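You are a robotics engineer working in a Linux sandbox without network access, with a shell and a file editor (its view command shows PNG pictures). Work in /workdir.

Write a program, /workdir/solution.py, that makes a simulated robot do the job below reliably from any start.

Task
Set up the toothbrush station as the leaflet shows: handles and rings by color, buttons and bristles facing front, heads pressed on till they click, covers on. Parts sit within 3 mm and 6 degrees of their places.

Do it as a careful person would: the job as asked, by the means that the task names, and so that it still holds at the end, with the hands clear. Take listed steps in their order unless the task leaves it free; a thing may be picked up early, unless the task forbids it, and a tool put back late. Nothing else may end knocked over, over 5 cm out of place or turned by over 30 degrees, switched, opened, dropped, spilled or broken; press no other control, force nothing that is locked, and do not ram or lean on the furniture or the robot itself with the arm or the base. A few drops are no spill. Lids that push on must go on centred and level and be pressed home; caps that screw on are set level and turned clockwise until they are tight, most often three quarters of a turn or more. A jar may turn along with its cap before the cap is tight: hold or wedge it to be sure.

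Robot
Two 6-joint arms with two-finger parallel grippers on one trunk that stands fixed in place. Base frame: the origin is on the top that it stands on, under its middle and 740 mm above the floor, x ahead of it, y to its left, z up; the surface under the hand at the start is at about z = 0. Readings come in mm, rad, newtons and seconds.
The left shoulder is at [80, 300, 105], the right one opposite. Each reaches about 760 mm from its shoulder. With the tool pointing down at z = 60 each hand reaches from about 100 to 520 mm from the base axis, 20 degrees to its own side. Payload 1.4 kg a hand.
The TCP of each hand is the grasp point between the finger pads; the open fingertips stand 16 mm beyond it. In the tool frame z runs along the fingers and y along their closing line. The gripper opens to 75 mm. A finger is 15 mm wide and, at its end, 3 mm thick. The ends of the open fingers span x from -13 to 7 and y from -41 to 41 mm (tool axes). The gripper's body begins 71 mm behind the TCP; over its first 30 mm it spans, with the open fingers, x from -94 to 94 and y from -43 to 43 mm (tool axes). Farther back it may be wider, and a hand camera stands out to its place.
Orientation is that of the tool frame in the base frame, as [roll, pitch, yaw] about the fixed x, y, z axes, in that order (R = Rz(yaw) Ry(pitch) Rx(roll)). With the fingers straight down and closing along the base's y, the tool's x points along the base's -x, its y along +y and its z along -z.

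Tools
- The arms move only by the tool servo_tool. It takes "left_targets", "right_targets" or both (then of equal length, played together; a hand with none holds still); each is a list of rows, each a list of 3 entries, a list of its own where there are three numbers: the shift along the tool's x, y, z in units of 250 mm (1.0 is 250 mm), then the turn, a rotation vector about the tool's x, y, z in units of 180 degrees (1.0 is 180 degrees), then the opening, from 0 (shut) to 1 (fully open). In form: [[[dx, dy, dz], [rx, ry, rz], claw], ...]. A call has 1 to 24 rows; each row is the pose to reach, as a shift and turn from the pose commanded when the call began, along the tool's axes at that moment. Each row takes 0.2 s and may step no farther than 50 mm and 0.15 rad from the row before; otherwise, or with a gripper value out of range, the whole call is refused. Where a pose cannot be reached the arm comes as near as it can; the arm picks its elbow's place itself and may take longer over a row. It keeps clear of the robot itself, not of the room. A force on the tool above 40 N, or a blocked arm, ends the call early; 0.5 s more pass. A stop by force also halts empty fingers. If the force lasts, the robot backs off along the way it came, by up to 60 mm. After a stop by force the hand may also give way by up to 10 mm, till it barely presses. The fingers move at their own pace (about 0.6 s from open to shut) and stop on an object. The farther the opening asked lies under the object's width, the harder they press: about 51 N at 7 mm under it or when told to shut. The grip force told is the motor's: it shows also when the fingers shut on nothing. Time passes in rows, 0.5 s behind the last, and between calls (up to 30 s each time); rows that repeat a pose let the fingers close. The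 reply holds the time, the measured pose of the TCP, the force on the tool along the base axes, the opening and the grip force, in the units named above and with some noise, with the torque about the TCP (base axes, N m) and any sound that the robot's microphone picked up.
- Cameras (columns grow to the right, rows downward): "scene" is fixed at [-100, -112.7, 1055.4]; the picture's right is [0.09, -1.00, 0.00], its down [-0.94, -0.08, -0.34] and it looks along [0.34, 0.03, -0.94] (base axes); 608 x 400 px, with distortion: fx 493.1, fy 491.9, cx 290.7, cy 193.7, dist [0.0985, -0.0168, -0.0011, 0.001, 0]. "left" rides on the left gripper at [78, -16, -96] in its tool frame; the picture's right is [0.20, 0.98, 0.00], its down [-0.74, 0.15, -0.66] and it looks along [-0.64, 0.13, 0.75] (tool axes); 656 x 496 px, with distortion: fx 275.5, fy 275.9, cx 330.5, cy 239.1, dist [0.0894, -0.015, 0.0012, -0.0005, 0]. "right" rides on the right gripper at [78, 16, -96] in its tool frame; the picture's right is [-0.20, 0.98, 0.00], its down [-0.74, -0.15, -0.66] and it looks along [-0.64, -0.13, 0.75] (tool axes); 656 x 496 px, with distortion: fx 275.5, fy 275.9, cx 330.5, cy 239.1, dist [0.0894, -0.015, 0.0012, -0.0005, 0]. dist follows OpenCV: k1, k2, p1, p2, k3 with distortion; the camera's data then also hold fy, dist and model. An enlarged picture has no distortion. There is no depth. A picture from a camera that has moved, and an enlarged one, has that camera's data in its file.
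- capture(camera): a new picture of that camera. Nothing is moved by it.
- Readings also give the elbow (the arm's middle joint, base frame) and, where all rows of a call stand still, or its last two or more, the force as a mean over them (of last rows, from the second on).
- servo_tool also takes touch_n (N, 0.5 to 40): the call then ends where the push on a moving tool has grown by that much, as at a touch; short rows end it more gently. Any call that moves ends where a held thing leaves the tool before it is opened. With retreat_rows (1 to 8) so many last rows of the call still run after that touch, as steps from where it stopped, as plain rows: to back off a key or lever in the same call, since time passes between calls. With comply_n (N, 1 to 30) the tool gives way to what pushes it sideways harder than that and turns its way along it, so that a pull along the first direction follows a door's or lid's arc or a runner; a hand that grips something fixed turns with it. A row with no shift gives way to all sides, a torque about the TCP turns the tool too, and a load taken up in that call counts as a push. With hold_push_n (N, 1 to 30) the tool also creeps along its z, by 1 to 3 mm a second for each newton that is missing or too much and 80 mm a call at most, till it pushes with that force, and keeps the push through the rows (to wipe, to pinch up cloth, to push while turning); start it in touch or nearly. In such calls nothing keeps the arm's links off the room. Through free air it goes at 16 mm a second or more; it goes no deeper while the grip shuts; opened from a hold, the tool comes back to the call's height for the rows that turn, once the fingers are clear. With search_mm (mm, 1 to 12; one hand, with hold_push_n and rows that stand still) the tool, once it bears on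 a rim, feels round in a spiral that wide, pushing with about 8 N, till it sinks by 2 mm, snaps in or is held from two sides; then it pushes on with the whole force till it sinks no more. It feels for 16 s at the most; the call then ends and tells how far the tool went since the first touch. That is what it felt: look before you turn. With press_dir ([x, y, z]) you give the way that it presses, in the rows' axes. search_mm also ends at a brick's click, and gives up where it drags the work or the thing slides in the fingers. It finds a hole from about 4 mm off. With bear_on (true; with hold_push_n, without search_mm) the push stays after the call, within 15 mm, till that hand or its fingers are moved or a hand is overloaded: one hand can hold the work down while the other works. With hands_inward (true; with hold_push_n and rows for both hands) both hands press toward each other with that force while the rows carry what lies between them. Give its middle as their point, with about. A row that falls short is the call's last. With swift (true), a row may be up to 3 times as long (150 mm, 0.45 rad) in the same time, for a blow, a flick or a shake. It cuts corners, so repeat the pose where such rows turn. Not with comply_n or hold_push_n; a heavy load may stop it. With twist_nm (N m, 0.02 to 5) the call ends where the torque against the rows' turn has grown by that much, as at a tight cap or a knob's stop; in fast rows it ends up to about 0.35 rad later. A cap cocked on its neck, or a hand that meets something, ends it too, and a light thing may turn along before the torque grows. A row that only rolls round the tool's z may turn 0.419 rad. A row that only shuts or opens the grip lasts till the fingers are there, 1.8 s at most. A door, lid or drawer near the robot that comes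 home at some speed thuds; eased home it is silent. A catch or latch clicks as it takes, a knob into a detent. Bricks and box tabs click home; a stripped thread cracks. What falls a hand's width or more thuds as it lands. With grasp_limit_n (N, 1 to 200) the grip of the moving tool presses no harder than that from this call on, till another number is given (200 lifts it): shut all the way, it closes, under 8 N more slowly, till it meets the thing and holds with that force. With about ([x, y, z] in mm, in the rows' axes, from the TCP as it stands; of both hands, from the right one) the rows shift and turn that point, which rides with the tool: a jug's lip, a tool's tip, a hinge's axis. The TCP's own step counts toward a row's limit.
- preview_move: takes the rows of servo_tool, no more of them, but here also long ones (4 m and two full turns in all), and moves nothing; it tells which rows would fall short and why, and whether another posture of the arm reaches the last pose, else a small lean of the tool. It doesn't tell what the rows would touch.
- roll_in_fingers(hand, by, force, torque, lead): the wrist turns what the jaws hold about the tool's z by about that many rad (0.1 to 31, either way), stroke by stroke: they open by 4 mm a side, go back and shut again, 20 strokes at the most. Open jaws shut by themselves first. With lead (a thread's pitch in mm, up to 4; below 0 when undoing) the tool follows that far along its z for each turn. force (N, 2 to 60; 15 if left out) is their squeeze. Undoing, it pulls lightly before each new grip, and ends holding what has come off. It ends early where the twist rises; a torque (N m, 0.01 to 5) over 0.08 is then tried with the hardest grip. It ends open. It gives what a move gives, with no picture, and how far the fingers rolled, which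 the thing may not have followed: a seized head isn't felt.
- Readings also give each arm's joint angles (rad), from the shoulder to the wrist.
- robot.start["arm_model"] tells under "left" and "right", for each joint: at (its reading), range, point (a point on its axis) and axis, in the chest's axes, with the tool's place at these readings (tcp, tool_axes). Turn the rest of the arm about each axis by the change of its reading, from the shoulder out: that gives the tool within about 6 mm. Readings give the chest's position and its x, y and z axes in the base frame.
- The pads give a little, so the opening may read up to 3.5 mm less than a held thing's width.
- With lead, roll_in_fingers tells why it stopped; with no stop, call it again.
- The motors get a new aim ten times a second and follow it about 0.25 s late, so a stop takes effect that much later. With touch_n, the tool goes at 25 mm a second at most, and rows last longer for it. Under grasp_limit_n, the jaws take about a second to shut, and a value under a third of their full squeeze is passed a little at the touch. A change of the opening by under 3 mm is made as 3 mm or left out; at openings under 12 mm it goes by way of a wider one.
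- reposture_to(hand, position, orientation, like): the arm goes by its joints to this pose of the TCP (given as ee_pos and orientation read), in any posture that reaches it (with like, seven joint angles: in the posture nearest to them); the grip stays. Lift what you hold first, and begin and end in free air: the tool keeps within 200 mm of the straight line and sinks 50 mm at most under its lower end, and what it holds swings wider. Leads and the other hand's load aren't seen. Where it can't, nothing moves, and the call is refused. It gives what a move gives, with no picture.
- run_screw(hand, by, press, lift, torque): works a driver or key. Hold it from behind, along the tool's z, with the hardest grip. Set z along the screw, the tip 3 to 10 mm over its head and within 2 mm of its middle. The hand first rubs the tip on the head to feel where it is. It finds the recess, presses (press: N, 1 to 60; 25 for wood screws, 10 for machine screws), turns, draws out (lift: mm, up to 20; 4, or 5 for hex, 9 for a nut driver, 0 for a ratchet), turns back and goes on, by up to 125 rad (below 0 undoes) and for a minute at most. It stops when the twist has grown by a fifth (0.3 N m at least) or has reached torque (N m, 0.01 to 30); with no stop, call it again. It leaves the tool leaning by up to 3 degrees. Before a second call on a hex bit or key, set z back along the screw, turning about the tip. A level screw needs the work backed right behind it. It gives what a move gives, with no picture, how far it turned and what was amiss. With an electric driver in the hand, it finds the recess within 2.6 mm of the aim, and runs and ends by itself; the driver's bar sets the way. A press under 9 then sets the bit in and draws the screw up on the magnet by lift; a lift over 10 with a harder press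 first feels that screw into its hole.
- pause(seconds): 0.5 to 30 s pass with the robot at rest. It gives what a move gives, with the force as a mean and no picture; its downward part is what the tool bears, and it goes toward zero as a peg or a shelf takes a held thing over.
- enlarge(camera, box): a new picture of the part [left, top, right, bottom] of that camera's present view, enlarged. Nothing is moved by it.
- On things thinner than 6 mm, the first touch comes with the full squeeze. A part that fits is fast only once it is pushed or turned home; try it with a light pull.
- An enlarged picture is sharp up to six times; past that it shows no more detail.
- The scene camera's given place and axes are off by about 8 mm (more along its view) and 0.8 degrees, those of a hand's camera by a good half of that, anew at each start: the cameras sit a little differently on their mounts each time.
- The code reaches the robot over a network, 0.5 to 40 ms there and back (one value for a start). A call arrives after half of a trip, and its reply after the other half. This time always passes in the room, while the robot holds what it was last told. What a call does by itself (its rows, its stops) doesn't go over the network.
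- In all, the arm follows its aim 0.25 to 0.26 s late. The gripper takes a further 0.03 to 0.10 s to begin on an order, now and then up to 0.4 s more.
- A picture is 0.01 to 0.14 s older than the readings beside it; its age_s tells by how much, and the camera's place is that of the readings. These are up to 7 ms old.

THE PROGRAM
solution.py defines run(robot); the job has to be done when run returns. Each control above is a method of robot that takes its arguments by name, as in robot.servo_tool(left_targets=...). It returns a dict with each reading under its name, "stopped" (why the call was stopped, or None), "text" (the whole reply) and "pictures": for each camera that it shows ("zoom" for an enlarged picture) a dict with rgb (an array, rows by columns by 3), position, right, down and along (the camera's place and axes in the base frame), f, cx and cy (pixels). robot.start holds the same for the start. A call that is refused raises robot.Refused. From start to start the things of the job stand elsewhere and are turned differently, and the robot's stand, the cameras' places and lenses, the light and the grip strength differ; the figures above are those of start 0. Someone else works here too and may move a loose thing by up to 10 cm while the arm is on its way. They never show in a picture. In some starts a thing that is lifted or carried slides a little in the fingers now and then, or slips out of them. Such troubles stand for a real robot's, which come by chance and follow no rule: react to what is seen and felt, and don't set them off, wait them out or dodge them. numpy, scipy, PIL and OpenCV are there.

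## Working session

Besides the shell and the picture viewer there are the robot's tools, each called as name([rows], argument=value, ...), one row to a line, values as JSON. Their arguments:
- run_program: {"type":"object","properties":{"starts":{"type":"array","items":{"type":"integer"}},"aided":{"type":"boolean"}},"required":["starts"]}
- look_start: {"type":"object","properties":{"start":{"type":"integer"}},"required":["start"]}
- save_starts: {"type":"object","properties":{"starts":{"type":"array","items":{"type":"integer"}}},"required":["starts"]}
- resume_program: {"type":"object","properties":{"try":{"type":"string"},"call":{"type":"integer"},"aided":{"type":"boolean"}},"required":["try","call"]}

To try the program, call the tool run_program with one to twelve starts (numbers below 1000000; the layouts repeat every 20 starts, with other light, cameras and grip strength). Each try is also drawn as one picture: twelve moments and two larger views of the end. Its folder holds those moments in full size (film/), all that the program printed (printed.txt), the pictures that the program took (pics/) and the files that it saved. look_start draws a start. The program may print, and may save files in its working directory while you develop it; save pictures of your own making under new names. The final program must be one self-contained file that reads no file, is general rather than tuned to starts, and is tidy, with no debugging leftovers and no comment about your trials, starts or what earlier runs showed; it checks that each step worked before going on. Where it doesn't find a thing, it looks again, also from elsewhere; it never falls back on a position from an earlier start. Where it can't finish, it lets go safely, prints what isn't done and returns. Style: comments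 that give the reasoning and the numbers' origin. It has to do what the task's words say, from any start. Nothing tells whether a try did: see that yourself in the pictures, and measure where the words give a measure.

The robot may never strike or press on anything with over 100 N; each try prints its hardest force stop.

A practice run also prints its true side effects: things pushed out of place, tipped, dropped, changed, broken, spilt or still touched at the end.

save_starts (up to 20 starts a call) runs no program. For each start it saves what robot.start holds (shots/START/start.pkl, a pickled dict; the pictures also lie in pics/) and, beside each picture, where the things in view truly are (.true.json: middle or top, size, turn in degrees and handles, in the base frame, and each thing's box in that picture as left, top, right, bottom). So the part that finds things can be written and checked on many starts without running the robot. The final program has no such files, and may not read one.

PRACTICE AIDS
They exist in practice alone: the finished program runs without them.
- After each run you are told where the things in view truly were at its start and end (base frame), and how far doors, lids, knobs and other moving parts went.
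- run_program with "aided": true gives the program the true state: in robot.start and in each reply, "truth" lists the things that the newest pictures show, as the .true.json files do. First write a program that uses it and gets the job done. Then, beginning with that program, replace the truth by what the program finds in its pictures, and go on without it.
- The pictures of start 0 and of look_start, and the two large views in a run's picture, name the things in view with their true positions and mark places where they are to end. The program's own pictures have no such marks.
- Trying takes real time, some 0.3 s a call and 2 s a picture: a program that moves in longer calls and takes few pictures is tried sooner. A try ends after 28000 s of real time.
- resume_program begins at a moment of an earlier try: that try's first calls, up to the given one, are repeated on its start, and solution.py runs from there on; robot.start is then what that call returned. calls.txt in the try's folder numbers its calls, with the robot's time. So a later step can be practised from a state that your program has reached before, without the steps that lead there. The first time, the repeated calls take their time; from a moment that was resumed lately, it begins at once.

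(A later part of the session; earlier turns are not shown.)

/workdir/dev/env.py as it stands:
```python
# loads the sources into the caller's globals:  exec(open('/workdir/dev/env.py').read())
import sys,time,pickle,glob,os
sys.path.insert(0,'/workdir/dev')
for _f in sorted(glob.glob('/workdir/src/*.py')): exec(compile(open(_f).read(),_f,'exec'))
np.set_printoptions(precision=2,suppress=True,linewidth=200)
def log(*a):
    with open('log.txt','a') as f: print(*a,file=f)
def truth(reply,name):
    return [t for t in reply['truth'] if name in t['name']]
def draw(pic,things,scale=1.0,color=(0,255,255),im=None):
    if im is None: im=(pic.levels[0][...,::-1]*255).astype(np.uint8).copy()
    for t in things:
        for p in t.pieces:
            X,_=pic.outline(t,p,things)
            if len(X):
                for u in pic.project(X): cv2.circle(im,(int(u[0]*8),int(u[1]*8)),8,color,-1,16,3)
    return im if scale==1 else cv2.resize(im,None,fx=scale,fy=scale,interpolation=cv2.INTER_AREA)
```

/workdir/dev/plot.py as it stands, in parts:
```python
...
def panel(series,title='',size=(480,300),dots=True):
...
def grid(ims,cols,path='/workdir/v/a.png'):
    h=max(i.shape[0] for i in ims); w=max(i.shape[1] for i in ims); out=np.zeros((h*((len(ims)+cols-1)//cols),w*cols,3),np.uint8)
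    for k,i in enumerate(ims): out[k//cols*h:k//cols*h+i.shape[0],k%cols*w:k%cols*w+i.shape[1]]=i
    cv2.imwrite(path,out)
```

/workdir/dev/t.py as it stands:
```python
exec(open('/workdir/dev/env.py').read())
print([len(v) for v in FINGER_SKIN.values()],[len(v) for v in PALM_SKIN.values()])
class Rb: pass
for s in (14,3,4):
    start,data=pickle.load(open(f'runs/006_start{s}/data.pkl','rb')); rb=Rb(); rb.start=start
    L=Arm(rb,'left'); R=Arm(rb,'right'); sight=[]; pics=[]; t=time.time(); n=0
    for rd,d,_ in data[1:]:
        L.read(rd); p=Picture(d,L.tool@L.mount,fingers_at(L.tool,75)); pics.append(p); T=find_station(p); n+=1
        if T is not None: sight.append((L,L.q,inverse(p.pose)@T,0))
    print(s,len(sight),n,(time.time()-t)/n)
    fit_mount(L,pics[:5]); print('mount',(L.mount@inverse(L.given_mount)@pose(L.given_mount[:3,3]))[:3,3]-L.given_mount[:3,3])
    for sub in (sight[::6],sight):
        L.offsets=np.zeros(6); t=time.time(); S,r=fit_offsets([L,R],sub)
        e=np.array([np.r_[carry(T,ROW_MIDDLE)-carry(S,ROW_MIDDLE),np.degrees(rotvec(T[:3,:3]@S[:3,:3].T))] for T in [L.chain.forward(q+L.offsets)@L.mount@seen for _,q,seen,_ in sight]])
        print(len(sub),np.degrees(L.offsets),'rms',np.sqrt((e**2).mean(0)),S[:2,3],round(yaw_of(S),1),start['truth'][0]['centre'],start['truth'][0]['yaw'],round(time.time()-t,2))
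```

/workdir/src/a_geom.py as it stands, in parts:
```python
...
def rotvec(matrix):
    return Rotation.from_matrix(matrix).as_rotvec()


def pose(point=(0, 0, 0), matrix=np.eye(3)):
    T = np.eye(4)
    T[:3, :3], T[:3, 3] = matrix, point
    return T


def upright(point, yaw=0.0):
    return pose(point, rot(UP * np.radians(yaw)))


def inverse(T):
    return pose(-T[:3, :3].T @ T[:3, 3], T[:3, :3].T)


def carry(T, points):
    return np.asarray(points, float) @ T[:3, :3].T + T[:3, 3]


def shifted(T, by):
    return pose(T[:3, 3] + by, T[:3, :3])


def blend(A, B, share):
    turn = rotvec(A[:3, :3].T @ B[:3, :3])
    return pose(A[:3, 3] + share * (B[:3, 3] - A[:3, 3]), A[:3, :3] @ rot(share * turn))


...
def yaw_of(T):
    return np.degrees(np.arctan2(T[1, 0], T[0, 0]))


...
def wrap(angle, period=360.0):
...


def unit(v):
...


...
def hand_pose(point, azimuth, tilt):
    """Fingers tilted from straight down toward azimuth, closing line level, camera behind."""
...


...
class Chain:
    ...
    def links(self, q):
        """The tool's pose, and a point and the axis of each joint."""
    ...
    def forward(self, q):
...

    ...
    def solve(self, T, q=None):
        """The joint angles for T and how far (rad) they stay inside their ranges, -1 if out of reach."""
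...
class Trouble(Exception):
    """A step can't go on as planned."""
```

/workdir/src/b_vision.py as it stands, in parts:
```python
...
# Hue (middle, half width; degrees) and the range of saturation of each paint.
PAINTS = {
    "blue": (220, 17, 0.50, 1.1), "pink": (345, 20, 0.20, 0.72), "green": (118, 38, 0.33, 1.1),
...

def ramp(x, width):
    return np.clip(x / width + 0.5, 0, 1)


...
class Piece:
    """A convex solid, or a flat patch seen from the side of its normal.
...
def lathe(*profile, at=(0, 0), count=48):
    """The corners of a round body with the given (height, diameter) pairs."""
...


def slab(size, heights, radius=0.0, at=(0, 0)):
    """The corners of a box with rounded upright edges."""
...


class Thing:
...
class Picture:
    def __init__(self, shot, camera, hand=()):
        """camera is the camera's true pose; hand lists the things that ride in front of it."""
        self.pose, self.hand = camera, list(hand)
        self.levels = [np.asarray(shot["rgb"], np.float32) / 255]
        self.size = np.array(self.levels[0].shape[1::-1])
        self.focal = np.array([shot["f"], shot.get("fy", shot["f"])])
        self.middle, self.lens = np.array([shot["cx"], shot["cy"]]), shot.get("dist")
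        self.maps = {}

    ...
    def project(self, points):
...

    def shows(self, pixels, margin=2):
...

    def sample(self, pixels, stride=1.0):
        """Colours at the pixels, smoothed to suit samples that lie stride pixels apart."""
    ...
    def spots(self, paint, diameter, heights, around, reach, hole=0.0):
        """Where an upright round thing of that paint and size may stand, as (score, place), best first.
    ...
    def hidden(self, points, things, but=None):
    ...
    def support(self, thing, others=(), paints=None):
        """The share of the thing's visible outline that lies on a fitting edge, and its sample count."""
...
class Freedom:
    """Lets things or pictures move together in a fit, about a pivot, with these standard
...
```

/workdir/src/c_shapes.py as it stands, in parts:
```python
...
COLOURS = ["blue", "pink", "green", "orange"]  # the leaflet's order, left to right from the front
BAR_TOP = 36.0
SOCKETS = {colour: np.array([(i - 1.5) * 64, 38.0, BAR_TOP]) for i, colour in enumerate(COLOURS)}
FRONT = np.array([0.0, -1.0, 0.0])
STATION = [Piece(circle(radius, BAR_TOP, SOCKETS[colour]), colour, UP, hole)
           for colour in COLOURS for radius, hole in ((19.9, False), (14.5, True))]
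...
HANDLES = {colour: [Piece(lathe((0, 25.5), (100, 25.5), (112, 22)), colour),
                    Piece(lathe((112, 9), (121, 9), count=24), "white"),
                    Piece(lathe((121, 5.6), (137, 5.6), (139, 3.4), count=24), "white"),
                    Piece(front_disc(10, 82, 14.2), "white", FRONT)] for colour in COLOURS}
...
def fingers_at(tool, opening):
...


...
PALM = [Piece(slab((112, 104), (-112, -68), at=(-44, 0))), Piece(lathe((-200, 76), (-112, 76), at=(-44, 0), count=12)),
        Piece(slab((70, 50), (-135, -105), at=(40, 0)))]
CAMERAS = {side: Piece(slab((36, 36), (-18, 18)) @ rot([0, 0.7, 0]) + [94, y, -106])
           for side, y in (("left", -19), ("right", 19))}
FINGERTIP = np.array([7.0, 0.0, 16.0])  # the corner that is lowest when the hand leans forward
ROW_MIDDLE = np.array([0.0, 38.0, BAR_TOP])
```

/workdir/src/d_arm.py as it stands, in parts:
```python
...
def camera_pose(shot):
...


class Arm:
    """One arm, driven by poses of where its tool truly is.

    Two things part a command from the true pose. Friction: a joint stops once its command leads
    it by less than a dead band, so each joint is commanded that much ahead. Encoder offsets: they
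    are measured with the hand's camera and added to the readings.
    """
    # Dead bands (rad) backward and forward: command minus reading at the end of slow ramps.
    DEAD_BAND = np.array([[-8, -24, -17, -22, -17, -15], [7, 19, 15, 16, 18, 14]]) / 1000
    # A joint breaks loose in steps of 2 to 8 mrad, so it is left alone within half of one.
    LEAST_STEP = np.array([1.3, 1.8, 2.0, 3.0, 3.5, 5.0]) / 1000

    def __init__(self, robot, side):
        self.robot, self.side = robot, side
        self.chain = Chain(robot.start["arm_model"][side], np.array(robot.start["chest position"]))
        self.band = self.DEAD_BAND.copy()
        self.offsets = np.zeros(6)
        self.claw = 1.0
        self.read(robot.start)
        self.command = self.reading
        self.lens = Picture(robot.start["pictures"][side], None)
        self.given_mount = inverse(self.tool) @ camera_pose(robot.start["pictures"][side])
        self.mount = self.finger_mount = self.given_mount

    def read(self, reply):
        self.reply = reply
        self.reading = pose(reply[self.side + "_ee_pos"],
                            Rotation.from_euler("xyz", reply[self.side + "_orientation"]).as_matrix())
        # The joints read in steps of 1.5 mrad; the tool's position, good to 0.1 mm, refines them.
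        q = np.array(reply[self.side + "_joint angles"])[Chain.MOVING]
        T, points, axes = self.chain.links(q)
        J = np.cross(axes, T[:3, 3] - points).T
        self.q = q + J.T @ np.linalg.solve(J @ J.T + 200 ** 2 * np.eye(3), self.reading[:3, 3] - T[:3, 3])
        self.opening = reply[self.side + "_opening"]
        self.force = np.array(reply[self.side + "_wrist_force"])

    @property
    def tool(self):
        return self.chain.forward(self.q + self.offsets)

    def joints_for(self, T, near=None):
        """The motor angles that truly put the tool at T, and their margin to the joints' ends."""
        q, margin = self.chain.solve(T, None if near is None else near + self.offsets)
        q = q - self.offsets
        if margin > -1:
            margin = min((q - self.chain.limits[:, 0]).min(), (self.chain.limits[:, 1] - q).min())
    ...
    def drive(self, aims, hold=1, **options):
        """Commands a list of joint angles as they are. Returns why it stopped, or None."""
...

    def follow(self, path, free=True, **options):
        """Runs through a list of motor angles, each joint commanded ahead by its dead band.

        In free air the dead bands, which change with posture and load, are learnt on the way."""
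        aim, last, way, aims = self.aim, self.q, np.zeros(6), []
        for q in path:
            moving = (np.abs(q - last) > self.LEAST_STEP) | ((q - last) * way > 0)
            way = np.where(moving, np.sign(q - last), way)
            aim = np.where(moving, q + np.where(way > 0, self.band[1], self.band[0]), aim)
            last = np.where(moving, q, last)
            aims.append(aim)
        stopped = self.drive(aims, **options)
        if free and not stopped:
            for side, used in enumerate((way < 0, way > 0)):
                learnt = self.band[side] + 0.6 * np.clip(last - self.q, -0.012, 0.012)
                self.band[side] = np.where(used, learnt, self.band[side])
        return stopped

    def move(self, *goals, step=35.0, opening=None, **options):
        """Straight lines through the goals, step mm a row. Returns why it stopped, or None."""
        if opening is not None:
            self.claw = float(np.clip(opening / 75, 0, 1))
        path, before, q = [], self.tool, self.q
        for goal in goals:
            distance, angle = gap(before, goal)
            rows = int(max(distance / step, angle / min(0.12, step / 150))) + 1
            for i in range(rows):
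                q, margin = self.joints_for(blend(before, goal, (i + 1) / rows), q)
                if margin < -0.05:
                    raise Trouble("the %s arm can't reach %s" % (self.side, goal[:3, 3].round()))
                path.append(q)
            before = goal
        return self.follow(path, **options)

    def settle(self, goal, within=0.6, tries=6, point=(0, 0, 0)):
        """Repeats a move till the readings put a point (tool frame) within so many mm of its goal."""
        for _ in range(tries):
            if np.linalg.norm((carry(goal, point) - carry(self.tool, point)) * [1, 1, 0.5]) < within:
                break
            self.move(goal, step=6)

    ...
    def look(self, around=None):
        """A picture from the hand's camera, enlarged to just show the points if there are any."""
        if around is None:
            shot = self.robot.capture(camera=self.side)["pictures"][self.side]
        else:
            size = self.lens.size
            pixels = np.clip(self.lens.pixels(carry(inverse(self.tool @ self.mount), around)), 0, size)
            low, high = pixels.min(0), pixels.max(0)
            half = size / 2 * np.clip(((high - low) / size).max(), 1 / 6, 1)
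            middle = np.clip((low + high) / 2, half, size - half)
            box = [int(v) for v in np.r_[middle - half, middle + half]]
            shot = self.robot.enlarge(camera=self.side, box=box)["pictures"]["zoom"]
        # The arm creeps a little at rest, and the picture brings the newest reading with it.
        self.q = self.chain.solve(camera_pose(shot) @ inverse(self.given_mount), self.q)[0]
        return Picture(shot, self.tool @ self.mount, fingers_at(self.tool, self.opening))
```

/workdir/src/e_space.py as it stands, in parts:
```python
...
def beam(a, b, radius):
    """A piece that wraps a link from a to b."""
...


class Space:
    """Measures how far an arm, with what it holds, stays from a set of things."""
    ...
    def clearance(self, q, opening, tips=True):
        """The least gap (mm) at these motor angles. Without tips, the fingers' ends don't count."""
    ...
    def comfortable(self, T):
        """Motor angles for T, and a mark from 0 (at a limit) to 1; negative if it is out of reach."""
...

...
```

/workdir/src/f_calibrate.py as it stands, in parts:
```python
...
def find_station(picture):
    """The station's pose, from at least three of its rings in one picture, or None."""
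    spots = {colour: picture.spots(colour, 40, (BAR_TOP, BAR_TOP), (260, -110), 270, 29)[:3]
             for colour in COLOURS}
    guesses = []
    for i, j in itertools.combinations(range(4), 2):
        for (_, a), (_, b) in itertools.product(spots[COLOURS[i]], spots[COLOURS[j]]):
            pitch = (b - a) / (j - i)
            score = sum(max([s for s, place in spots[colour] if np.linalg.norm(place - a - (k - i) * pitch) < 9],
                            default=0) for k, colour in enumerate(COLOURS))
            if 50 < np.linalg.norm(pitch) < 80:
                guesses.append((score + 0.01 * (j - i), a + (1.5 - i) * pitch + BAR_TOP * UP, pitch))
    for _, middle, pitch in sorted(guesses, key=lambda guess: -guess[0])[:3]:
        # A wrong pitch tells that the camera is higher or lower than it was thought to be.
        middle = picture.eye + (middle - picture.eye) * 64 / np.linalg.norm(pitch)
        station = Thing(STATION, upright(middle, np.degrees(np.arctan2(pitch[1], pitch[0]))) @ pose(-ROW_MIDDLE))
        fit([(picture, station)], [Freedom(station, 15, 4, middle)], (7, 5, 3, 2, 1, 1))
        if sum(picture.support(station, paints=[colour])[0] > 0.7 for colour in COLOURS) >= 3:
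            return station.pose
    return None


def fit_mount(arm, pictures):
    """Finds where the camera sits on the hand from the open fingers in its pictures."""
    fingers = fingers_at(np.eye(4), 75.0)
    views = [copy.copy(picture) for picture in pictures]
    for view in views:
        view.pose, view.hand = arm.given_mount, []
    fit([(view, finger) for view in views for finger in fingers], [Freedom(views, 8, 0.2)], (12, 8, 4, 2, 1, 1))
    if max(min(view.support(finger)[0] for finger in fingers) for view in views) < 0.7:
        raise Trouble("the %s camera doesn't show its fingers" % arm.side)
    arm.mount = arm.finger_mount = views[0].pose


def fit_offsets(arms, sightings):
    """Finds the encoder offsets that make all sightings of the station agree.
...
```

View /workdir/v/a.png

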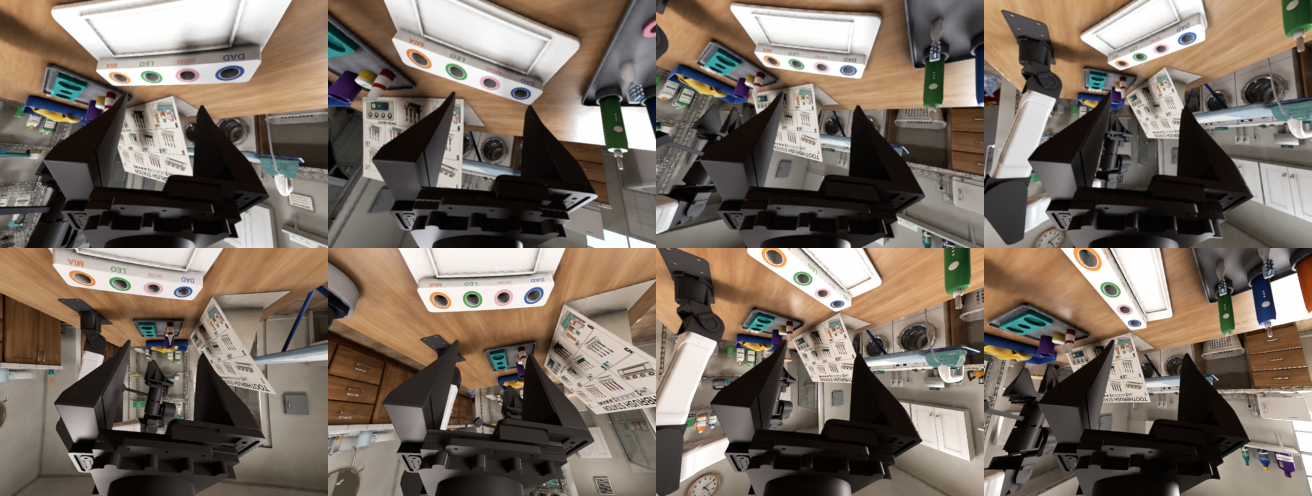

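```bash
cd /workdir && cat > dev/t2.py <<'EOF'
exec(open('/workdir/dev/env.py').read())
import json
hsv=lambda c: cv2.cvtColor(np.asarray(c,np.float32).reshape(-1,1,3),cv2.COLOR_RGB2HSV)[:,0]
acc={}
def add(k,c): acc.setdefault(k,[]).append(np.median(c.reshape(-1,3),0))
for s in range(20):
    st=pickle.load(open(f'shots/{s}/start.pkl','rb')); 
    for cam in ('scene','left','right'):
        d=st['pictures'][cam]; rgb=np.asarray(d['rgb'],np.float32)/255; H=hsv(rgb).reshape(rgb.shape)
        for t in json.load(open(f'shots/{s}/pics/000_{cam}.true.json'))['things']:
            l,tp,r,b=t['box']; P=H[max(tp,0):b,max(l,0):r].reshape(-1,3); C=rgb[max(tp,0):b,max(l,0):r].reshape(-1,3); n=t['name']
            key=n.split()[0] if n.split()[0] in COLOURS else {'bristle cover':'sky','drip insert':'teal','rinsing tumbler':'purple','floss pot':'yellow','travel toothpaste':'red'}.get(n)
            if n=='toothbrush station' and len(P)>500:
                m=(P[:,2]>np.percentile(P[:,2],70))&(P[:,1]<.35); add('white',C[m]) if m.sum()>50 else 0
            if key is None or len(P)<50: continue
            h,w,lo,hi=PAINTS[key]; m=(np.abs(wrap(P[:,0]-h))<w+5)&(P[:,1]>lo-.08)&(P[:,2]>.08)
            if m.sum()>(150 if cam!='scene' else 60): add(key+(' ring' if 'ring' in n else ''),C[m])
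        if cam!='scene':
            m=(np.abs(H[...,0]-26)<12)&(H[...,1]>.3)&(H[...,2]>.2); m[200:]=0; add('wood',rgb[m])
for k,v in sorted(acc.items()):
    h=hsv(np.array(v)); h[:,0]=np.where(h[:,0]<10,h[:,0]+360,h[:,0]) if k[:3] in('pin','red') else h[:,0]
    print(k.ljust(12),len(v),'H',np.percentile(h[:,0],[0,10,50,90,100]).round(),'S',np.percentile(h[:,1],[0,10,50,90,100]),'V',np.percentile(h[:,2],[0,50,100]))
w=np.array(acc['white']); print(np.percentile(w[:,0]/w[:,1],[0,10,50,90,100]),np.percentile(w[:,2]/w[:,1],[0,10,50,90,100]))
EOF
python dev/t2.py
```

```text
Traceback (most recent call last):
  File "/workdir/dev/t2.py", line 11, in <module>
    l,tp,r,b=t['box']; P=H[max(tp,0):b,max(l,0):r].reshape(-1,3); C=rgb[max(tp,0):b,max(l,0):r].reshape(-1,3); n=t['name']
             ~^^^^^^^
KeyError: 'box'
```

```bash
cd /workdir && sed -i "s/^            l,tp,r,b=t\['box'\]/            if 'box' not in t: continue\n            l,tp,r,b=t['box']/" dev/t2.py && python dev/t2.py
```

```text
blue         37 H [217. 218. 220. 221. 224.] S [0.62 0.65 0.72 0.79 0.81] V [0.17 0.3  0.55]
blue ring    6 H [218. 218. 220. 221. 221.] S [0.59 0.6  0.64 0.69 0.69] V [0.38 0.47 0.58]
green        36 H [102. 110. 119. 134. 143.] S [0.43 0.45 0.53 0.59 0.6 ] V [0.12 0.29 0.43]
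green ring   9 H [114. 116. 120. 131. 137.] S [0.37 0.37 0.43 0.48 0.5 ] V [0.35 0.42 0.53]
orange       40 H [17. 18. 19. 21. 22.] S [0.76 0.79 0.83 0.87 0.91] V [0.39 0.55 0.78]
orange ring  6 H [19. 20. 23. 24. 25.] S [0.7  0.71 0.74 0.79 0.81] V [0.56 0.72 0.87]
pink         39 H [344. 348. 354. 360. 362.] S [0.32 0.37 0.41 0.46 0.57] V [0.29 0.54 0.77]
pink ring    17 H [336. 346. 353. 358. 362.] S [0.19 0.23 0.28 0.35 0.38] V [0.42 0.57 0.72]
purple       31 H [257. 265. 276. 287. 295.] S [0.41 0.45 0.52 0.71 0.72] V [0.11 0.22 0.3 ]
red          21 H [358. 359. 361. 362. 364.] S [0.72 0.73 0.8  0.91 0.93] V [0.15 0.22 0.37]
sky          65 H [176. 186. 197. 203. 210.] S [0.1  0.15 0.23 0.32 0.38] V [0.27 0.49 0.83]
teal         20 H [168. 172. 178. 180. 184.] S [0.53 0.57 0.61 0.68 0.69] V [0.35 0.5  0.62]
white        37 H [  0.  21.  30. 209. 340.] S [0.01 0.02 0.05 0.1  0.23] V [0.56 0.87 1.  ]
wood         40 H [24. 24. 26. 29. 31.] S [0.41 0.47 0.53 0.59 0.65] V [0.38 0.52 0.77]
yellow       23 H [37. 37. 39. 41. 44.] S [0.73 0.76 0.81 0.87 0.9 ] V [0.24 0.35 0.54]
[0.93 1.   1.02 1.06 1.11] [0.85 0.95 0.98 1.01 1.04]
```

```bash
cd /workdir && python - <<'EOF'
s=open('/workdir/src/b_vision.py').read()
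a=s.index("PAINTS = {"); b=s.index("def ramp")
s=s[:a]+'''# Thin printed lines blur into their white ground, so their ranges are wider.
PAINTS = {
    "blue": (220, 16, 0.48, 1.1), "pink": (348, 22, 0.18, 0.68), "green": (122, 36, 0.30, 1.1),
    "orange": (20, 12, 0.68, 1.1), "sky": (197, 22, 0.13, 0.62), "tuft": (200, 14, 0.42, 1.1),
    "teal": (177, 16, 0.42, 1.1), "purple": (275, 26, 0.33, 1.1), "yellow": (41, 10, 0.62, 1.1),
    "red": (359, 12, 0.60, 1.1), "white": (0, 999, -1.0, 0.36),
    "blue print": (222, 28, 0.17, 1.1), "pink print": (345, 28, 0.11, 1.1),
    "green print": (122, 48, 0.14, 1.1), "orange print": (22, 15, 0.36, 1.1),
}


'''+s[b:]
s=s.replace('''hand=()):
        """camera is the camera's true pose; hand lists the things that ride in front of it."""''','''hand=(), white=1.0):
        """camera is the camera's true pose, hand lists the things that ride in front of it, and
        white is the colour in which it shows white."""''').replace('''[np.asarray(shot["rgb"], np.float32) / 255]''','''[np.asarray(shot["rgb"], np.float32) / np.float32(255 * white)]''')
open('/workdir/src/b_vision.py','w').write(s)
s=open('/workdir/src/c_shapes.py').read()
s=s.replace("SOCKETS[colour]), colour, UP, hole)",'SOCKETS[colour]), colour + " print", UP, hole)')
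open('/workdir/src/c_shapes.py','w').write(s)
s=open('/workdir/src/f_calibrate.py').read()
s=s.replace("picture.spots(colour, 40",'picture.spots(colour + " print", 40').replace("paints=[colour]",'paints=[colour + " print"]')
s=s.replace('''def fit_mount''','''def cast_of(picture, station):
    """The colour, scaled to 1, of the station's white top, or None where too little of it shows."""
    x, y = np.meshgrid([-122, -64, 0, 64, 122], np.linspace(18, 58, 9))
    points = carry(station, np.c_[x.ravel(), y.ravel(), np.full(x.size, BAR_TOP)])
    pixels = picture.project(points)
    colours = picture.sample(pixels)
    usable = picture.shows(pixels) & ~picture.hidden(points, []) & (colours.max(1) < 0.98) & (colours.min(1) > 0.25)
    return np.median(colours[usable] / colours[usable, 1:2], axis=0) if usable.sum() >= 6 else None


def fit_mount''')
open('/workdir/src/f_calibrate.py','w').write(s)
s=open('/workdir/src/d_arm.py').read()
s=s.replace("fingers_at(self.tool, self.opening))","fingers_at(self.tool, self.opening), self.white)").replace("        self.claw = 1.0\n","        self.claw = 1.0\n        self.white = np.ones(3)\n")
open('/workdir/src/d_arm.py','w').write(s)
s=open('/workdir/dev/env.py').read()
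s=s.replace("(pic.levels[0][...,::-1]*255)","(np.clip(pic.levels[0][...,::-1],0,1)*255)")
open('/workdir/dev/env.py','w').write(s)
EOF
sed -i 's/sight.append((L,L.q,inverse(p.pose)@T,0))/sight.append((L,L.q,inverse(p.pose)@T,0)); print(cast_of(p,T),end="") if n%6==0 else 0/' dev/t.py; python dev/t.py
```

```text
[154, 108] [302, 302]
[1.06 1.   0.94][1.05 1.   0.94][1.06 1.   0.94][1.05 1.   0.94][1.06 1.   0.93][1.06 1.   0.93]14 31 36 0.8081964585516188
mount [-5.46 -2.34  7.11]
6 [-0.07 -0.82  1.27 -0.92  1.05  2.43] rms [3.19 3.04 2.17 0.84 0.44 1.23] [312.89 -69.71] 9.6 [312.0, -68.0, 18.0] 9.0 0.16
31 [-0.46 -1.02  1.66 -0.91  0.2   2.39] rms [2.7  3.03 1.65 0.76 0.39 1.23] [312.87 -67.71] 9.6 [312.0, -68.0, 18.0] 9.0 1.04
[1.02 1.   0.98][1.03 1.   0.98][1.02 1.   0.99][1.03 1.   0.98][1.02 1.   0.98]None3 35 36 0.6568971011373732
mount [ 5.26 -0.88 -9.31]
6 [ 0.04  1.15 -2.11 -1.23 -0.21 -1.58] rms [1.69 2.36 1.31 0.4  0.4  0.66] [302.1  -66.62] 163.8 [292.0, -64.0, 18.0] 164.0 0.28
35 [-0.41  0.88 -1.55 -1.5  -0.18 -1.17] rms [1.67 2.01 1.35 0.4  0.4  0.66] [304.67 -64.04] 164.5 [292.0, -64.0, 18.0] 164.0 1.58
[1. 1. 1.]None[1. 1. 1.]4 29 36 0.6803580522537231
mount [ 2.7   1.51 -5.06]
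5 [ 0.38  0.2   0.38 -2.01 -0.35 -3.34] rms [3.04 5.51 3.86 1.38 0.8  1.39] [ 286.86 -117.47] -119.4 [282.0, -116.0, 18.0] -120.0 0.18
29 [-0.06 -1.1   2.41 -3.56  1.85 -2.03] rms [2.59 3.18 2.06 0.73 0.73 1.1 ] [ 293.19 -106.96] -118.9 [282.0, -116.0, 18.0] -120.0 1.31
```

```bash
cd /workdir && cat > dev/t2.py <<'EOF'
exec(open('/workdir/dev/env.py').read())
from plot import *
class Rb: pass
ims=[]
for s in (14,3):
    start,data=pickle.load(open(f'runs/009_start{s}/data.pkl','rb')); rb=Rb(); rb.start=start; L=Arm(rb,'left'); ref=None; Q=[];H=[]
    st=start['truth'][0]
    for qc,_,rd,d in data:
        if d is None: continue
        L.read(rd); L.q=L.chain.solve(camera_pose(d)@inverse(L.given_mount),L.q)[0]; p=Picture(d,L.tool@L.mount,fingers_at(L.tool,75))
        if ref is None:
            ref=find_station(p)
            if ref is None: break
        S=Thing(STATION,ref); fit([(p,S)],[Freedom(S,10,3,carry(ref,ROW_MIDDLE))],(6,4,2,1,1))
        H.append(L.chain.solve(ref@inverse(S.pose)@L.tool,L.q)[0]); Q.append(L.q)
    if not Q: continue
    Q=np.array(Q);H=np.array(H)
    for j in range(6): ims.append(panel([((Q[:,j]-Q[0,j])*1000,(H[:,j]-Q[:,j])*1000)],f'start {s} joint {j+1}: hidden vs motor',size=(400,240)))
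grid(ims,3)
EOF
python dev/t2.py
```

```text
(no output)
```

View /workdir/v/a.png

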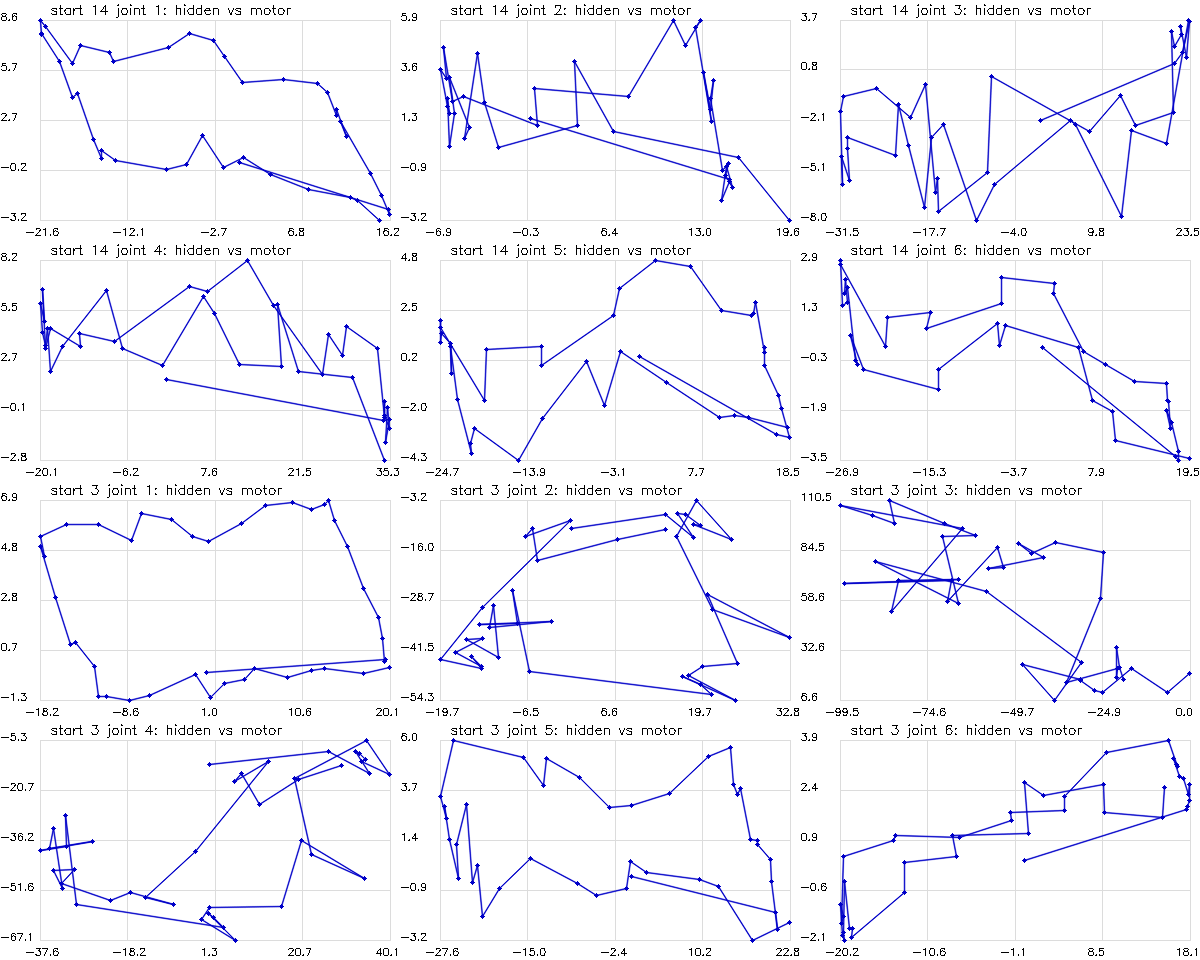

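```bash
cd /workdir
python - <<'EOF'
s=open('/workdir/src/d_arm.py').read()
s=s.replace('''    Two things part a command from the true pose. Friction: a joint stops once its command leads
    it by less than a dead band, so each joint is commanded that much ahead. Encoder offsets: they
    are measured with the hand's camera and added to the readings.
''','''    Three things part a command from the true pose. Friction: a joint stops once its command leads
    it by less than a dead band, so each joint is commanded that much ahead. Play: a link that
    gravity doesn't load trails its motor. Encoder offsets: they are measured with the hand's
    camera and added to the readings.
''')
s=s.replace("[[-8, -24, -17, -22, -17, -15], [7, 19, 15, 16, 18, 14]]","[[-11, -27, -19, -24, -20, -17], [11, 20, 17, 19, 21, 15]]")
s=s.replace('''
    def __init__(self, robot, side):''','''    # Half the play (rad), seen by the camera when a motor turns back.
    PLAY = np.array([3.3, 0, 0, 0, 1.5, 0]) / 1000
    # N m per rad: torque over lead, measured by pressing the fingers on the station.
    STIFFNESS = np.array([80.0, 80, 80, 10, 10, 10])

    def __init__(self, robot, side):''')
s=s.replace("        self.read(robot.start)\n","        self.q = self.chain.home\n        self.read(robot.start)\n")
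s=s.replace("inverse(self.tool) @ camera_pose(robot.start","inverse(self.chain.forward(self.motors)) @ camera_pose(robot.start")
s=s.replace('''        self.q = q + J.T @ np.linalg.solve(J @ J.T + 200 ** 2 * np.eye(3), self.reading[:3, 3] - T[:3, 3])
''','''        self.turned_to(q + J.T @ np.linalg.solve(J @ J.T + 200 ** 2 * np.eye(3), self.reading[:3, 3] - T[:3, 3]))
''')
s=s.replace('''    @property
    def tool(self):''','''    def turned_to(self, motors):
        self.motors, self.q = motors, np.clip(self.q, motors - self.PLAY, motors + self.PLAY)

    @property
    def tool(self):''')
s=s.replace("self.q = self.chain.solve(camera_pose(shot) @ inverse(self.given_mount), self.q)[0]","self.turned_to(self.chain.solve(camera_pose(shot) @ inverse(self.given_mount), self.q)[0])")
a=s.index("    def follow("); b=s.index("    def move(")
s=s[:a]+'''    def follow(self, path, force=None, **options):
        """Runs through a list of joint angles, each joint commanded ahead by its dead band.

        A force (N, base axes) is added to what the fingertips exert. Without one the arm is in
        free air, and the dead bands, which change with posture and load, are learnt on the way."""
        aim, last, way, run, aims = self.aim, self.q, np.zeros(6), np.zeros(6), []
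        for q in path:
            moving = (np.abs(q - last) > self.LEAST_STEP) | ((q - last) * way > 0)
            run = np.where(moving, np.where((q - last) * way > 0, run, 0) + q - last, run)
            way = np.sign(run)
            aim = np.where(moving, q + np.where(way > 0, self.band[1], self.band[0]), aim)
            last = np.where(moving, q, last)
            aims.append(aim + (0 if force is None else self.lead_for(q, force, FINGERTIP)))
        stopped = self.drive(aims, **options)
        if not stopped:
            self.q = np.where(np.abs(run) > 0.015, self.motors - way * self.PLAY, self.q)
        if force is None and not stopped:
            for side, used in enumerate((way < 0, way > 0)):
                learnt = self.band[side] + 0.6 * np.clip(last - self.q, -0.012, 0.012)
                learnt = np.clip(learnt, self.DEAD_BAND[side] - 0.025, self.DEAD_BAND[side] + 0.025)
                self.band[side] = np.where(used, learnt, self.band[side])
        return stopped

    def lead_for(self, q, force, point):
        """How far the joints' commands have to lead for a point of the tool to exert a force."""
        tool, points, axes = self.chain.links(q + self.offsets)
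        return np.cross(axes, carry(tool, point) - points) @ force / 1000 / self.STIFFNESS

'''+s[b:]
s=s.replace('''    def settle(''','''    def run_through(self, waypoints, pace=0.11):
        """Straight lines in joint space, pace rad a row and slower at the end."""
        path = []
        for a, b in zip(waypoints, waypoints[1:]):
            path += list(np.linspace(a, b, int(np.abs(b - a).max() / pace) + 2)[1:])
        before = path[-2] if len(path) > 1 else waypoints[0]
        return self.follow(path[:-1] + [before + share * (path[-1] - before) for share in (0.6, 0.9, 1.0)])

    def settle(''')
open('/workdir/src/d_arm.py','w').write(s)
EOF
cat >> src/c_shapes.py <<'EOF'

# The brush tray, with its origin in the middle of the row of handles.
TRAY_FLOOR = 4.0
COLLARS = [np.array([x, 0.0, TRAY_FLOOR]) for x in (-90, -30, 30, 90)]
TRAY = [Piece(lathe((0, 35), (24, 35), at=collar, count=12)) for collar in COLLARS]
TRAY += [Piece(slab(size, (0, 16), at=at)) for size, at in (((250, 5), (0, 35)), ((250, 5), (0, -211)),
                                                            ((5, 250), (-123, -88)), ((5, 250), (123, -88)))]


def zone(xs, ys, height, lean=0.0):
    """A block to keep out of, whose near face may lean away by lean mm for each mm of height."""
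    return Thing([Piece([[x + lean * z, y, z] for x in xs for y in ys for z in (0, height)])], np.eye(4))
EOF
cat > src/g_bench.py <<'EOF'


# ----------------------------------------------------------------------------------------------
# The bench: both arms, what is known of the things, and the moves that all steps share
# ----------------------------------------------------------------------------------------------
class Bench:
    def __init__(self, robot):
        self.left, self.right = self.arms = [Arm(robot, side) for side in ("left", "right")]
        self.held = {}  # arm -> the name of what it holds and its pose in the tool's frame
        self.sightings, self.station_moves = [], 0
        # Zones stand in for things until they have been found, and for the leaflet's easel.
        self.things = {
            "trunk": Thing([Piece(lathe((0, 100), (45, 100), count=12)), Piece(lathe((0, 50), (900, 50), count=12))],
                           np.eye(4)),
            "leaflet": zone((400, 600), (-750, -140), 300, 0.58),
            "leaflet's end": zone((445, 600), (-140, -100), 300, 0.58),
            "brush zone": zone((330, 430), (-20, 420), 146),
            "sundries zone": zone((190, 370), (-660, -290), 92),
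            "station zone": zone((120, 440), (-350, 400), 72),
        }
        for arm in self.arms:
            self.things[arm.side + " base"] = Thing([Piece(lathe((0, 100), (140, 100), count=12))], pose(arm.chain.base))

    def other(self, arm):
        return self.right if arm is self.left else self.left

    def space(self, arm, ignoring=(), load=None):
        """The arm's surroundings, the other arm among them. load is a thing that it is yet to pick up."""
        other = self.other(arm)
        tool, joints, _ = other.chain.links(other.q + other.offsets)
        things = fingers_at(tool, other.opening) + [Thing(PALM + [CAMERAS[other.side]], tool)]
        things.append(Thing([beam(joints[i], joints[j], 42) for i, j in ((1, 2), (2, 3), (3, 4), (4, 5))], np.eye(4)))
        if arm in self.held:
            name, grip = self.held[arm]
            ignoring, load = [name, *ignoring], Thing(self.things[name].pieces, grip)
        return Space(arm, things + [thing for name, thing in self.things.items() if name not in ignoring], load)

    def travel(self, arm, goal, opening=None):
        """Takes the hand to a pose on a clear way."""
        space = self.space(arm)
        q, mark = space.comfortable(goal)
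        if mark < -1:
            raise Trouble("the %s arm can't reach %s" % (arm.side, goal[:3, 3].round()))
        route = space.route(q, arm.opening if opening is None else max(arm.opening, opening))
        if opening is not None:
            arm.claw = opening / 75
        stopped = arm.run_through(route)
        if stopped:
            raise Trouble("the %s arm was stopped on its way: %s" % (arm.side, stopped))

    def best(self, space, options, opening, least=4.0, tips=True):
        """Of (cost, poses, ...) options, the one whose poses are the easiest to reach and the clearest."""
        winner, top = None, -np.inf
        for option in sorted(options, key=lambda option: option[0]):
            if 2 - option[0] <= top:
                break
            comfort, clear = 1.0, 18.0
            for T in option[1]:
                q, mark = space.comfortable(T)
                comfort = min(comfort, mark)
                clear = min(clear, space.clearance(q, opening, tips)) if mark > 0 else 0
                if clear < least or comfort + clear / 18 - option[0] <= top:
                    break
            else:
                winner, top = option, comfort + clear / 18 - option[0]
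        return winner

    def radial(self, arm, point):
        offset = point - arm.chain.base
        return np.degrees(np.arctan2(offset[1], offset[0]))

    def view(self, arm, point, distance, azimuth=None, tilt=20):
        """Points the open hand at a point from about that distance and attitude; False if it can't."""
        azimuth = self.radial(arm, point) if azimuth is None else azimuth
        options = [(abs(turn) / 50 + abs(lean) / 25 + abs(more) / 60,
                    [hand_pose(point, azimuth + turn, tilt + lean) @ pose([10, 0, -distance - more])])
                   for turn in (0, -15, 15, -35, 35) for lean in (0, 8, -8, 16, -16, 25) for more in (0, -25, 30, 70)]
        choice = self.best(self.space(arm), options, 75, least=12)
        if choice:
            self.travel(arm, choice[1][0], 75)
        return choice is not None

    # ------------------------------------------------------------------------------------------
    @property
    def station(self):
        return self.things["station"]

    def sight_station(self, arm, picture):
        """Looks for the station in a picture and adds it to the calibration. True if it was there."""
        where = find_station(picture)
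        if where is None:
            return False
        if "station" in self.things:
            # Before it is calibrated an arm may misplace the station by 25 mm, later by a third of that.
            tolerance = 10 if sum(seen[0] is arm for seen in self.sightings) >= 4 else 25
            ends = [SOCKETS["blue"], SOCKETS["orange"]]
            if np.linalg.norm((carry(where, ends) - carry(self.station.pose, ends))[:, :2], axis=1).max() > tolerance:
                self.station_moves += 1
        self.sightings.append((arm, arm.q, inverse(picture.pose) @ where, self.station_moves))
        self.things["station"] = Thing(STATION, fit_offsets(self.arms, self.sightings)[0])
        return True

    def calibrate(self, arm, attitudes):
        """Views the station with these (distance, azimuth from the shoulder's, tilt) in turn."""
        seen = 0
        for distance, turn, tilt in attitudes:
            middle = carry(self.station.pose, ROW_MIDDLE)
            if self.view(arm, middle, distance, self.radial(arm, middle) + turn, tilt):
                seen += self.sight_station(arm, arm.look())
        return seen

    def wake(self, arm, places):
        """Raises the hand, finds its camera's mount and colour cast, and looks for the station."""
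        start = arm.tool
        inward = unit((arm.chain.base - start[:3, 3]) * [1, 1, 0])
        # The left fingers start beside the handles, so up comes first; the right ones, near the leaflet.
        arm.move(hand_pose(start[:3, 3] + 75 * UP + (30 if arm is self.right else 0) * inward, 0, 18), step=20)
        pictures = [Picture(arm.robot.start["pictures"][arm.side], None)]
        for place in places:
            if self.view(arm, np.array([*place, BAR_TOP]), 170, tilt=15):
                pictures.append(arm.look())
                fit_mount(arm, pictures)
                pictures[-1].pose = arm.tool @ arm.mount
                where = find_station(pictures[-1])
                if where is not None:
                    cast = cast_of(pictures[-1], where)
                    arm.white = arm.white if cast is None else cast
                    return self.sight_station(arm, pictures[-1])
        return False

    def locate_station(self, arm):
        """Finds the station anew, starting where it was last seen."""
        middle = carry(self.station.pose, ROW_MIDDLE)
        for shift, turn in (((0, 0), 0), ((0, 0), 30), ((0, -80), -25), ((70, 30), 0), ((-70, 30), 0)):
            point = middle + [*shift, 0]
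            if self.view(arm, point, 150, self.radial(arm, point) + turn) and self.sight_station(arm, arm.look()):
                return
        raise Trouble("the station can't be found")
EOF
cat > src/h_station.py <<'EOF'


# ----------------------------------------------------------------------------------------------
# Step 1: the station
# ----------------------------------------------------------------------------------------------
def find_handle(picture, colour, around, reach):
    """A handle that stands on the tray, or None."""
    for _, place in picture.spots(colour, 25.5, (28, 110), around, reach)[:3]:
        handle = Thing(HANDLES[colour][:1], upright(place + TRAY_FLOOR * UP, -90))
        fit([(picture, handle)], [Freedom(handle, (12, 12, 3), (0.7, 0.7, 0.01))], (8, 5, 3, 1.5, 1))
        share, count = picture.support(handle)
        if share > 0.5 and count > 40:
            return Thing(HANDLES[colour], handle.pose)
    return None


def survey_handles(bench):
    """Finds the handles, and from their row the tray."""
    arm, found = bench.left, {}
    for point, azimuth in (((370, 190), -10), ((370, 110), -20), ((360, 280), 0), ((370, 190), -45), ((370, 190), 25)):
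        if len(found) < 4 and bench.view(arm, np.array([*point, 50.0]), 190, azimuth, 28):
            picture = arm.look()
            for colour in set(COLOURS) - set(found):
                handle = find_handle(picture, colour, (380, 190), 220)
                if handle:
                    found[colour] = handle
    if len(found) < 4:
        raise Trouble("the handles can't be found")
    feet = np.array(sorted((handle.pose[:3, 3] for handle in found.values()), key=lambda foot: -foot[1]))
    row = feet[3] - feet[0]
    tray = upright(feet.mean(0) * [1, 1, 0], np.degrees(np.arctan2(row[1], row[0])))
    for colour, handle in found.items():
        bench.things[colour + " handle"] = Thing(handle.pieces, upright(handle.pose[:3, 3], yaw_of(tray)))
    bench.things["tray"] = Thing(TRAY, tray)
    # Bins and cloths stand some way past the tray's left rim.
    bench.things["bins"] = Thing([Piece(slab((300, 400), (0, 150), at=(-335, -60)))], tray)
    bench.things["brush zone"] = Thing([Piece(slab((200, 16), (0, 71), at=(0, -64))),
                                        Piece(slab((250, 130), (0, 35), at=(0, -150)))], tray)


def station_goal(bench):
    """Where the station is best worked on: its front along the tray's right rim."""
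    rim = carry(bench.things["tray"].pose, [[125, 37, 0], [125, -213, 0]])[:, 1].min()
    # 15 mm from the rim; its near end 30 mm from the trunk's foot.
    return upright([215.0, rim - 85.0, 0], 180)


def drag_station(bench, waypoints):
    """Grips the station's bar with the right hand and slides it toward the last waypoint, as far as
    the wrist can roll."""
    arm, station = bench.right, bench.station
    path = [station.pose]
    for waypoint in waypoints:
        distance, angle = gap(path[-1], waypoint)
        path += [blend(path[-1], waypoint, share)
                 for share in np.linspace(0, 1, int(max(distance / 12, angle / 0.09)) + 2)[1:]]
    # The tips go 18 mm down the bar's sides, which keeps them over the fence.
    grips = [hand_pose(ROW_MIDDLE - 2 * UP, azimuth, 0) for azimuth in (0, 180)]
    space = bench.space(arm, ["station", "station zone"])

    def steps(grip):
        for i, where in enumerate(path):
            q, mark = space.comfortable(where @ grip)
            if mark < 0.3 or space.clearance(q, 60 if i else 75) < 5:
                return i
        return len(path)

    grip = max(grips, key=steps)
    path = path[:steps(grip)]
    if len(path) < 2:
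        raise Trouble("the station's bar can't be gripped")
    bench.travel(arm, shifted(station.pose @ grip, 55 * UP), 75)
    seen = Thing(STATION, station.pose)
    picture = arm.look()
    fit([(picture, seen)], [Freedom(seen, (5, 5, 3), (1, 1, 2), carry(seen.pose, ROW_MIDDLE))], (6, 4, 2, 1))
    if picture.support(seen)[0] < 0.6:
        return
    goal = upright(seen.pose[:3, 3], yaw_of(seen.pose)) @ grip
    arm.settle(shifted(goal, 25 * UP), 2)
    arm.move(goal, step=8)
    arm.grip(0)
    log('gripped',arm.opening, seen.pose[:3,3],station.pose[:3,3],len(path))
    bench.station_moves += 1
    if abs(arm.opening - 56) < 5:
        height = (arm.tool[2, 3] - (path[0] @ grip)[2, 3]) * UP
        for i in range(1, len(path), 5):
            goals = [shifted(where @ grip, height) for where in path[i:i + 5]]
            pull = goals[-1][:3, 3] - arm.tool[:3, 3]
            stopped = arm.move(*goals, step=20, force=3 * unit(pull * [1, 1, 0]))
            log('  drag',goals[-1][:3,3]-arm.tool[:3,3],np.degrees(rotvec(goals[-1][:3,:3]@arm.tool[:3,:3].T)),arm.force,round(arm.opening,1),stopped)
            if stopped:
                break
        arm.move(arm.tool, force=np.zeros(3))
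        arm.drive([arm.motors])
        station.pose = upright((arm.tool @ inverse(grip))[:3, 3] * [1, 1, 0], yaw_of(arm.tool @ inverse(grip)))
    arm.grip(75)
    arm.move(shifted(arm.tool, 55 * UP), step=15)


def place_station(bench):
    """Slides the station on the table until it faces the brush tray."""
    goal = station_goal(bench)
    # Turning, it sweeps a circle of 152 mm: that fits between the trays, the trunk and the leaflet.
    hub = np.array([240.0, goal[1, 3] - 77.0, 0])
    for _ in range(7):
        now = bench.station.pose
        distance, angle = gap(now, goal)
        log('station',now[:3,3],yaw_of(now),'goal',goal[:3,3])
        if distance < 12 and angle < np.radians(4):
            return
        turning = [upright(hub, yaw_of(now)), upright(hub, 180)] if angle > np.radians(12) else []
        drag_station(bench, turning + [goal])
        bench.locate_station(bench.right)
    raise Trouble("the station can't be turned toward the tray")


def set_up(bench):
    left, right = bench.arms
    if not bench.wake(right, [(260, -110), (260, -40), (260, -200), (200, -110), (320, -110)]):
        raise Trouble("the station can't be found")
    bench.calibrate(right, [(130, -45, 20), (130, 45, 20), (150, 0, 42), (90, 0, 8)])
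    bench.travel(right, RIGHT_PARK)
    bench.wake(left, [carry(bench.station.pose, ROW_MIDDLE)[:2] + [0, shift] for shift in (0, 60, 120)])
    bench.calibrate(left, [(170, -30, 35), (150, 25, 30)])
    survey_handles(bench)
    bench.travel(left, LEFT_PARK)
    place_station(bench)
    bench.travel(right, RIGHT_PARK)
    del bench.things["station zone"]
    bench.calibrate(left, [(130, -20, 20), (140, -45, 38), (120, 25, 25), (70, -10, 30)])


RIGHT_PARK = hand_pose([270, -370, 190], -20, 15)
LEFT_PARK = hand_pose([290, 270, 220], -5, 20)
EOF
cat > dev/harness.py <<'EOF'
# dev wrapper: counts calls, logs, checkpoints
import traceback
class Spy:
    def __init__(s,robot,n=0): s._r=robot; s.n=n; s.start=robot.start; s.Refused=robot.Refused; s.truth={}; s.last=robot.start; s.note(robot.start)
    def note(s,r):
        s.last=r
        if 'truth' in r: s.seen=r['truth']
    def __getattr__(s,k):
        if k.startswith('_'): raise AttributeError(k)
        f=getattr(s._r,k)
        def g(**a):
            s.n+=1; r=f(**a); s.note(r); return r
        return g
def checkpoint(bench,name):
    spy=bench.left.robot
    for a in bench.arms: a.robot=None
    held=bench.held; bench.held={a.side:v for a,v in held.items()}
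    import pickle as P
    class Pk(P.Pickler):
        def persistent_id(s,o): return ('cls',o.__name__) if isinstance(o,type) and globals().get(o.__name__) is o else None
    with open(f'{name}.ckpt','wb') as f: Pk(f).dump((spy.n,bench))
    bench.held=held
    for a in bench.arms: a.robot=spy
    log('CHECKPOINT',name,'call',spy.n)
def restore(robot,path):
    import pickle as P
    class Up(P.Unpickler):
        def persistent_load(s,p): return globals()[p[1]]
    n,bench=Up(open(path,'rb')).load(); spy=Spy(robot,n)
    for a in bench.arms: a.robot=spy
    bench.held={a:bench.held[a.side] for a in bench.arms if a.side in bench.held}
    return bench
def guarded(f):
    def run(robot):
        try: f(robot)
        except Exception: log(traceback.format_exc()); print(traceback.format_exc()[-300:])
    return run
EOF
echo "exec(open('/workdir/dev/harness.py').read())" >> dev/env.py
cat > solution.py <<'EOF'
exec(open('/workdir/dev/env.py').read())
@guarded
def run(robot):
    bench=Bench(Spy(robot))
    try: set_up(bench)
    finally:
        S,r=fit_offsets(bench.arms,bench.sightings)
        for s,x in zip(bench.sightings,r): log(s[0].side,s[3],x*[1.5,1.5,1.5,.5,.5,.5])
        for a in bench.arms: log(np.degrees(a.offsets),a.white,a.mount[:3,3])
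        log({k:t.pose[:3,3] for k,t in bench.things.items() if 'handle' in k or k=='station'})
    checkpoint(bench,'setup')
EOF
cat > dev/dry.py <<'EOF'
exec(open('/workdir/dev/env.py').read())
class Rb: pass
rb=Rb(); rb.start=pickle.load(open('shots/0/start.pkl','rb')); b=Bench(rb)
for a,T in ((b.left,LEFT_PARK),(b.right,RIGHT_PARK)):
    t=time.time(); sp=b.space(a); q,m=sp.comfortable(T); print(q,m,sp.clearance(q,75),sp.clearance(a.q,75),time.time()-t)
EOF
python dev/dry.py
```

```text
[ 0.13 -0.23  1.64  1.38  1.59  0.04] 0.6745437596693048 25.0 -38.91734122974185 0.0073053836822509766
[-0.32 -0.23  1.75  1.36  1.58  0.03] 0.8649058866410502 25.0 9.709242454414152 0.006319999694824219
```

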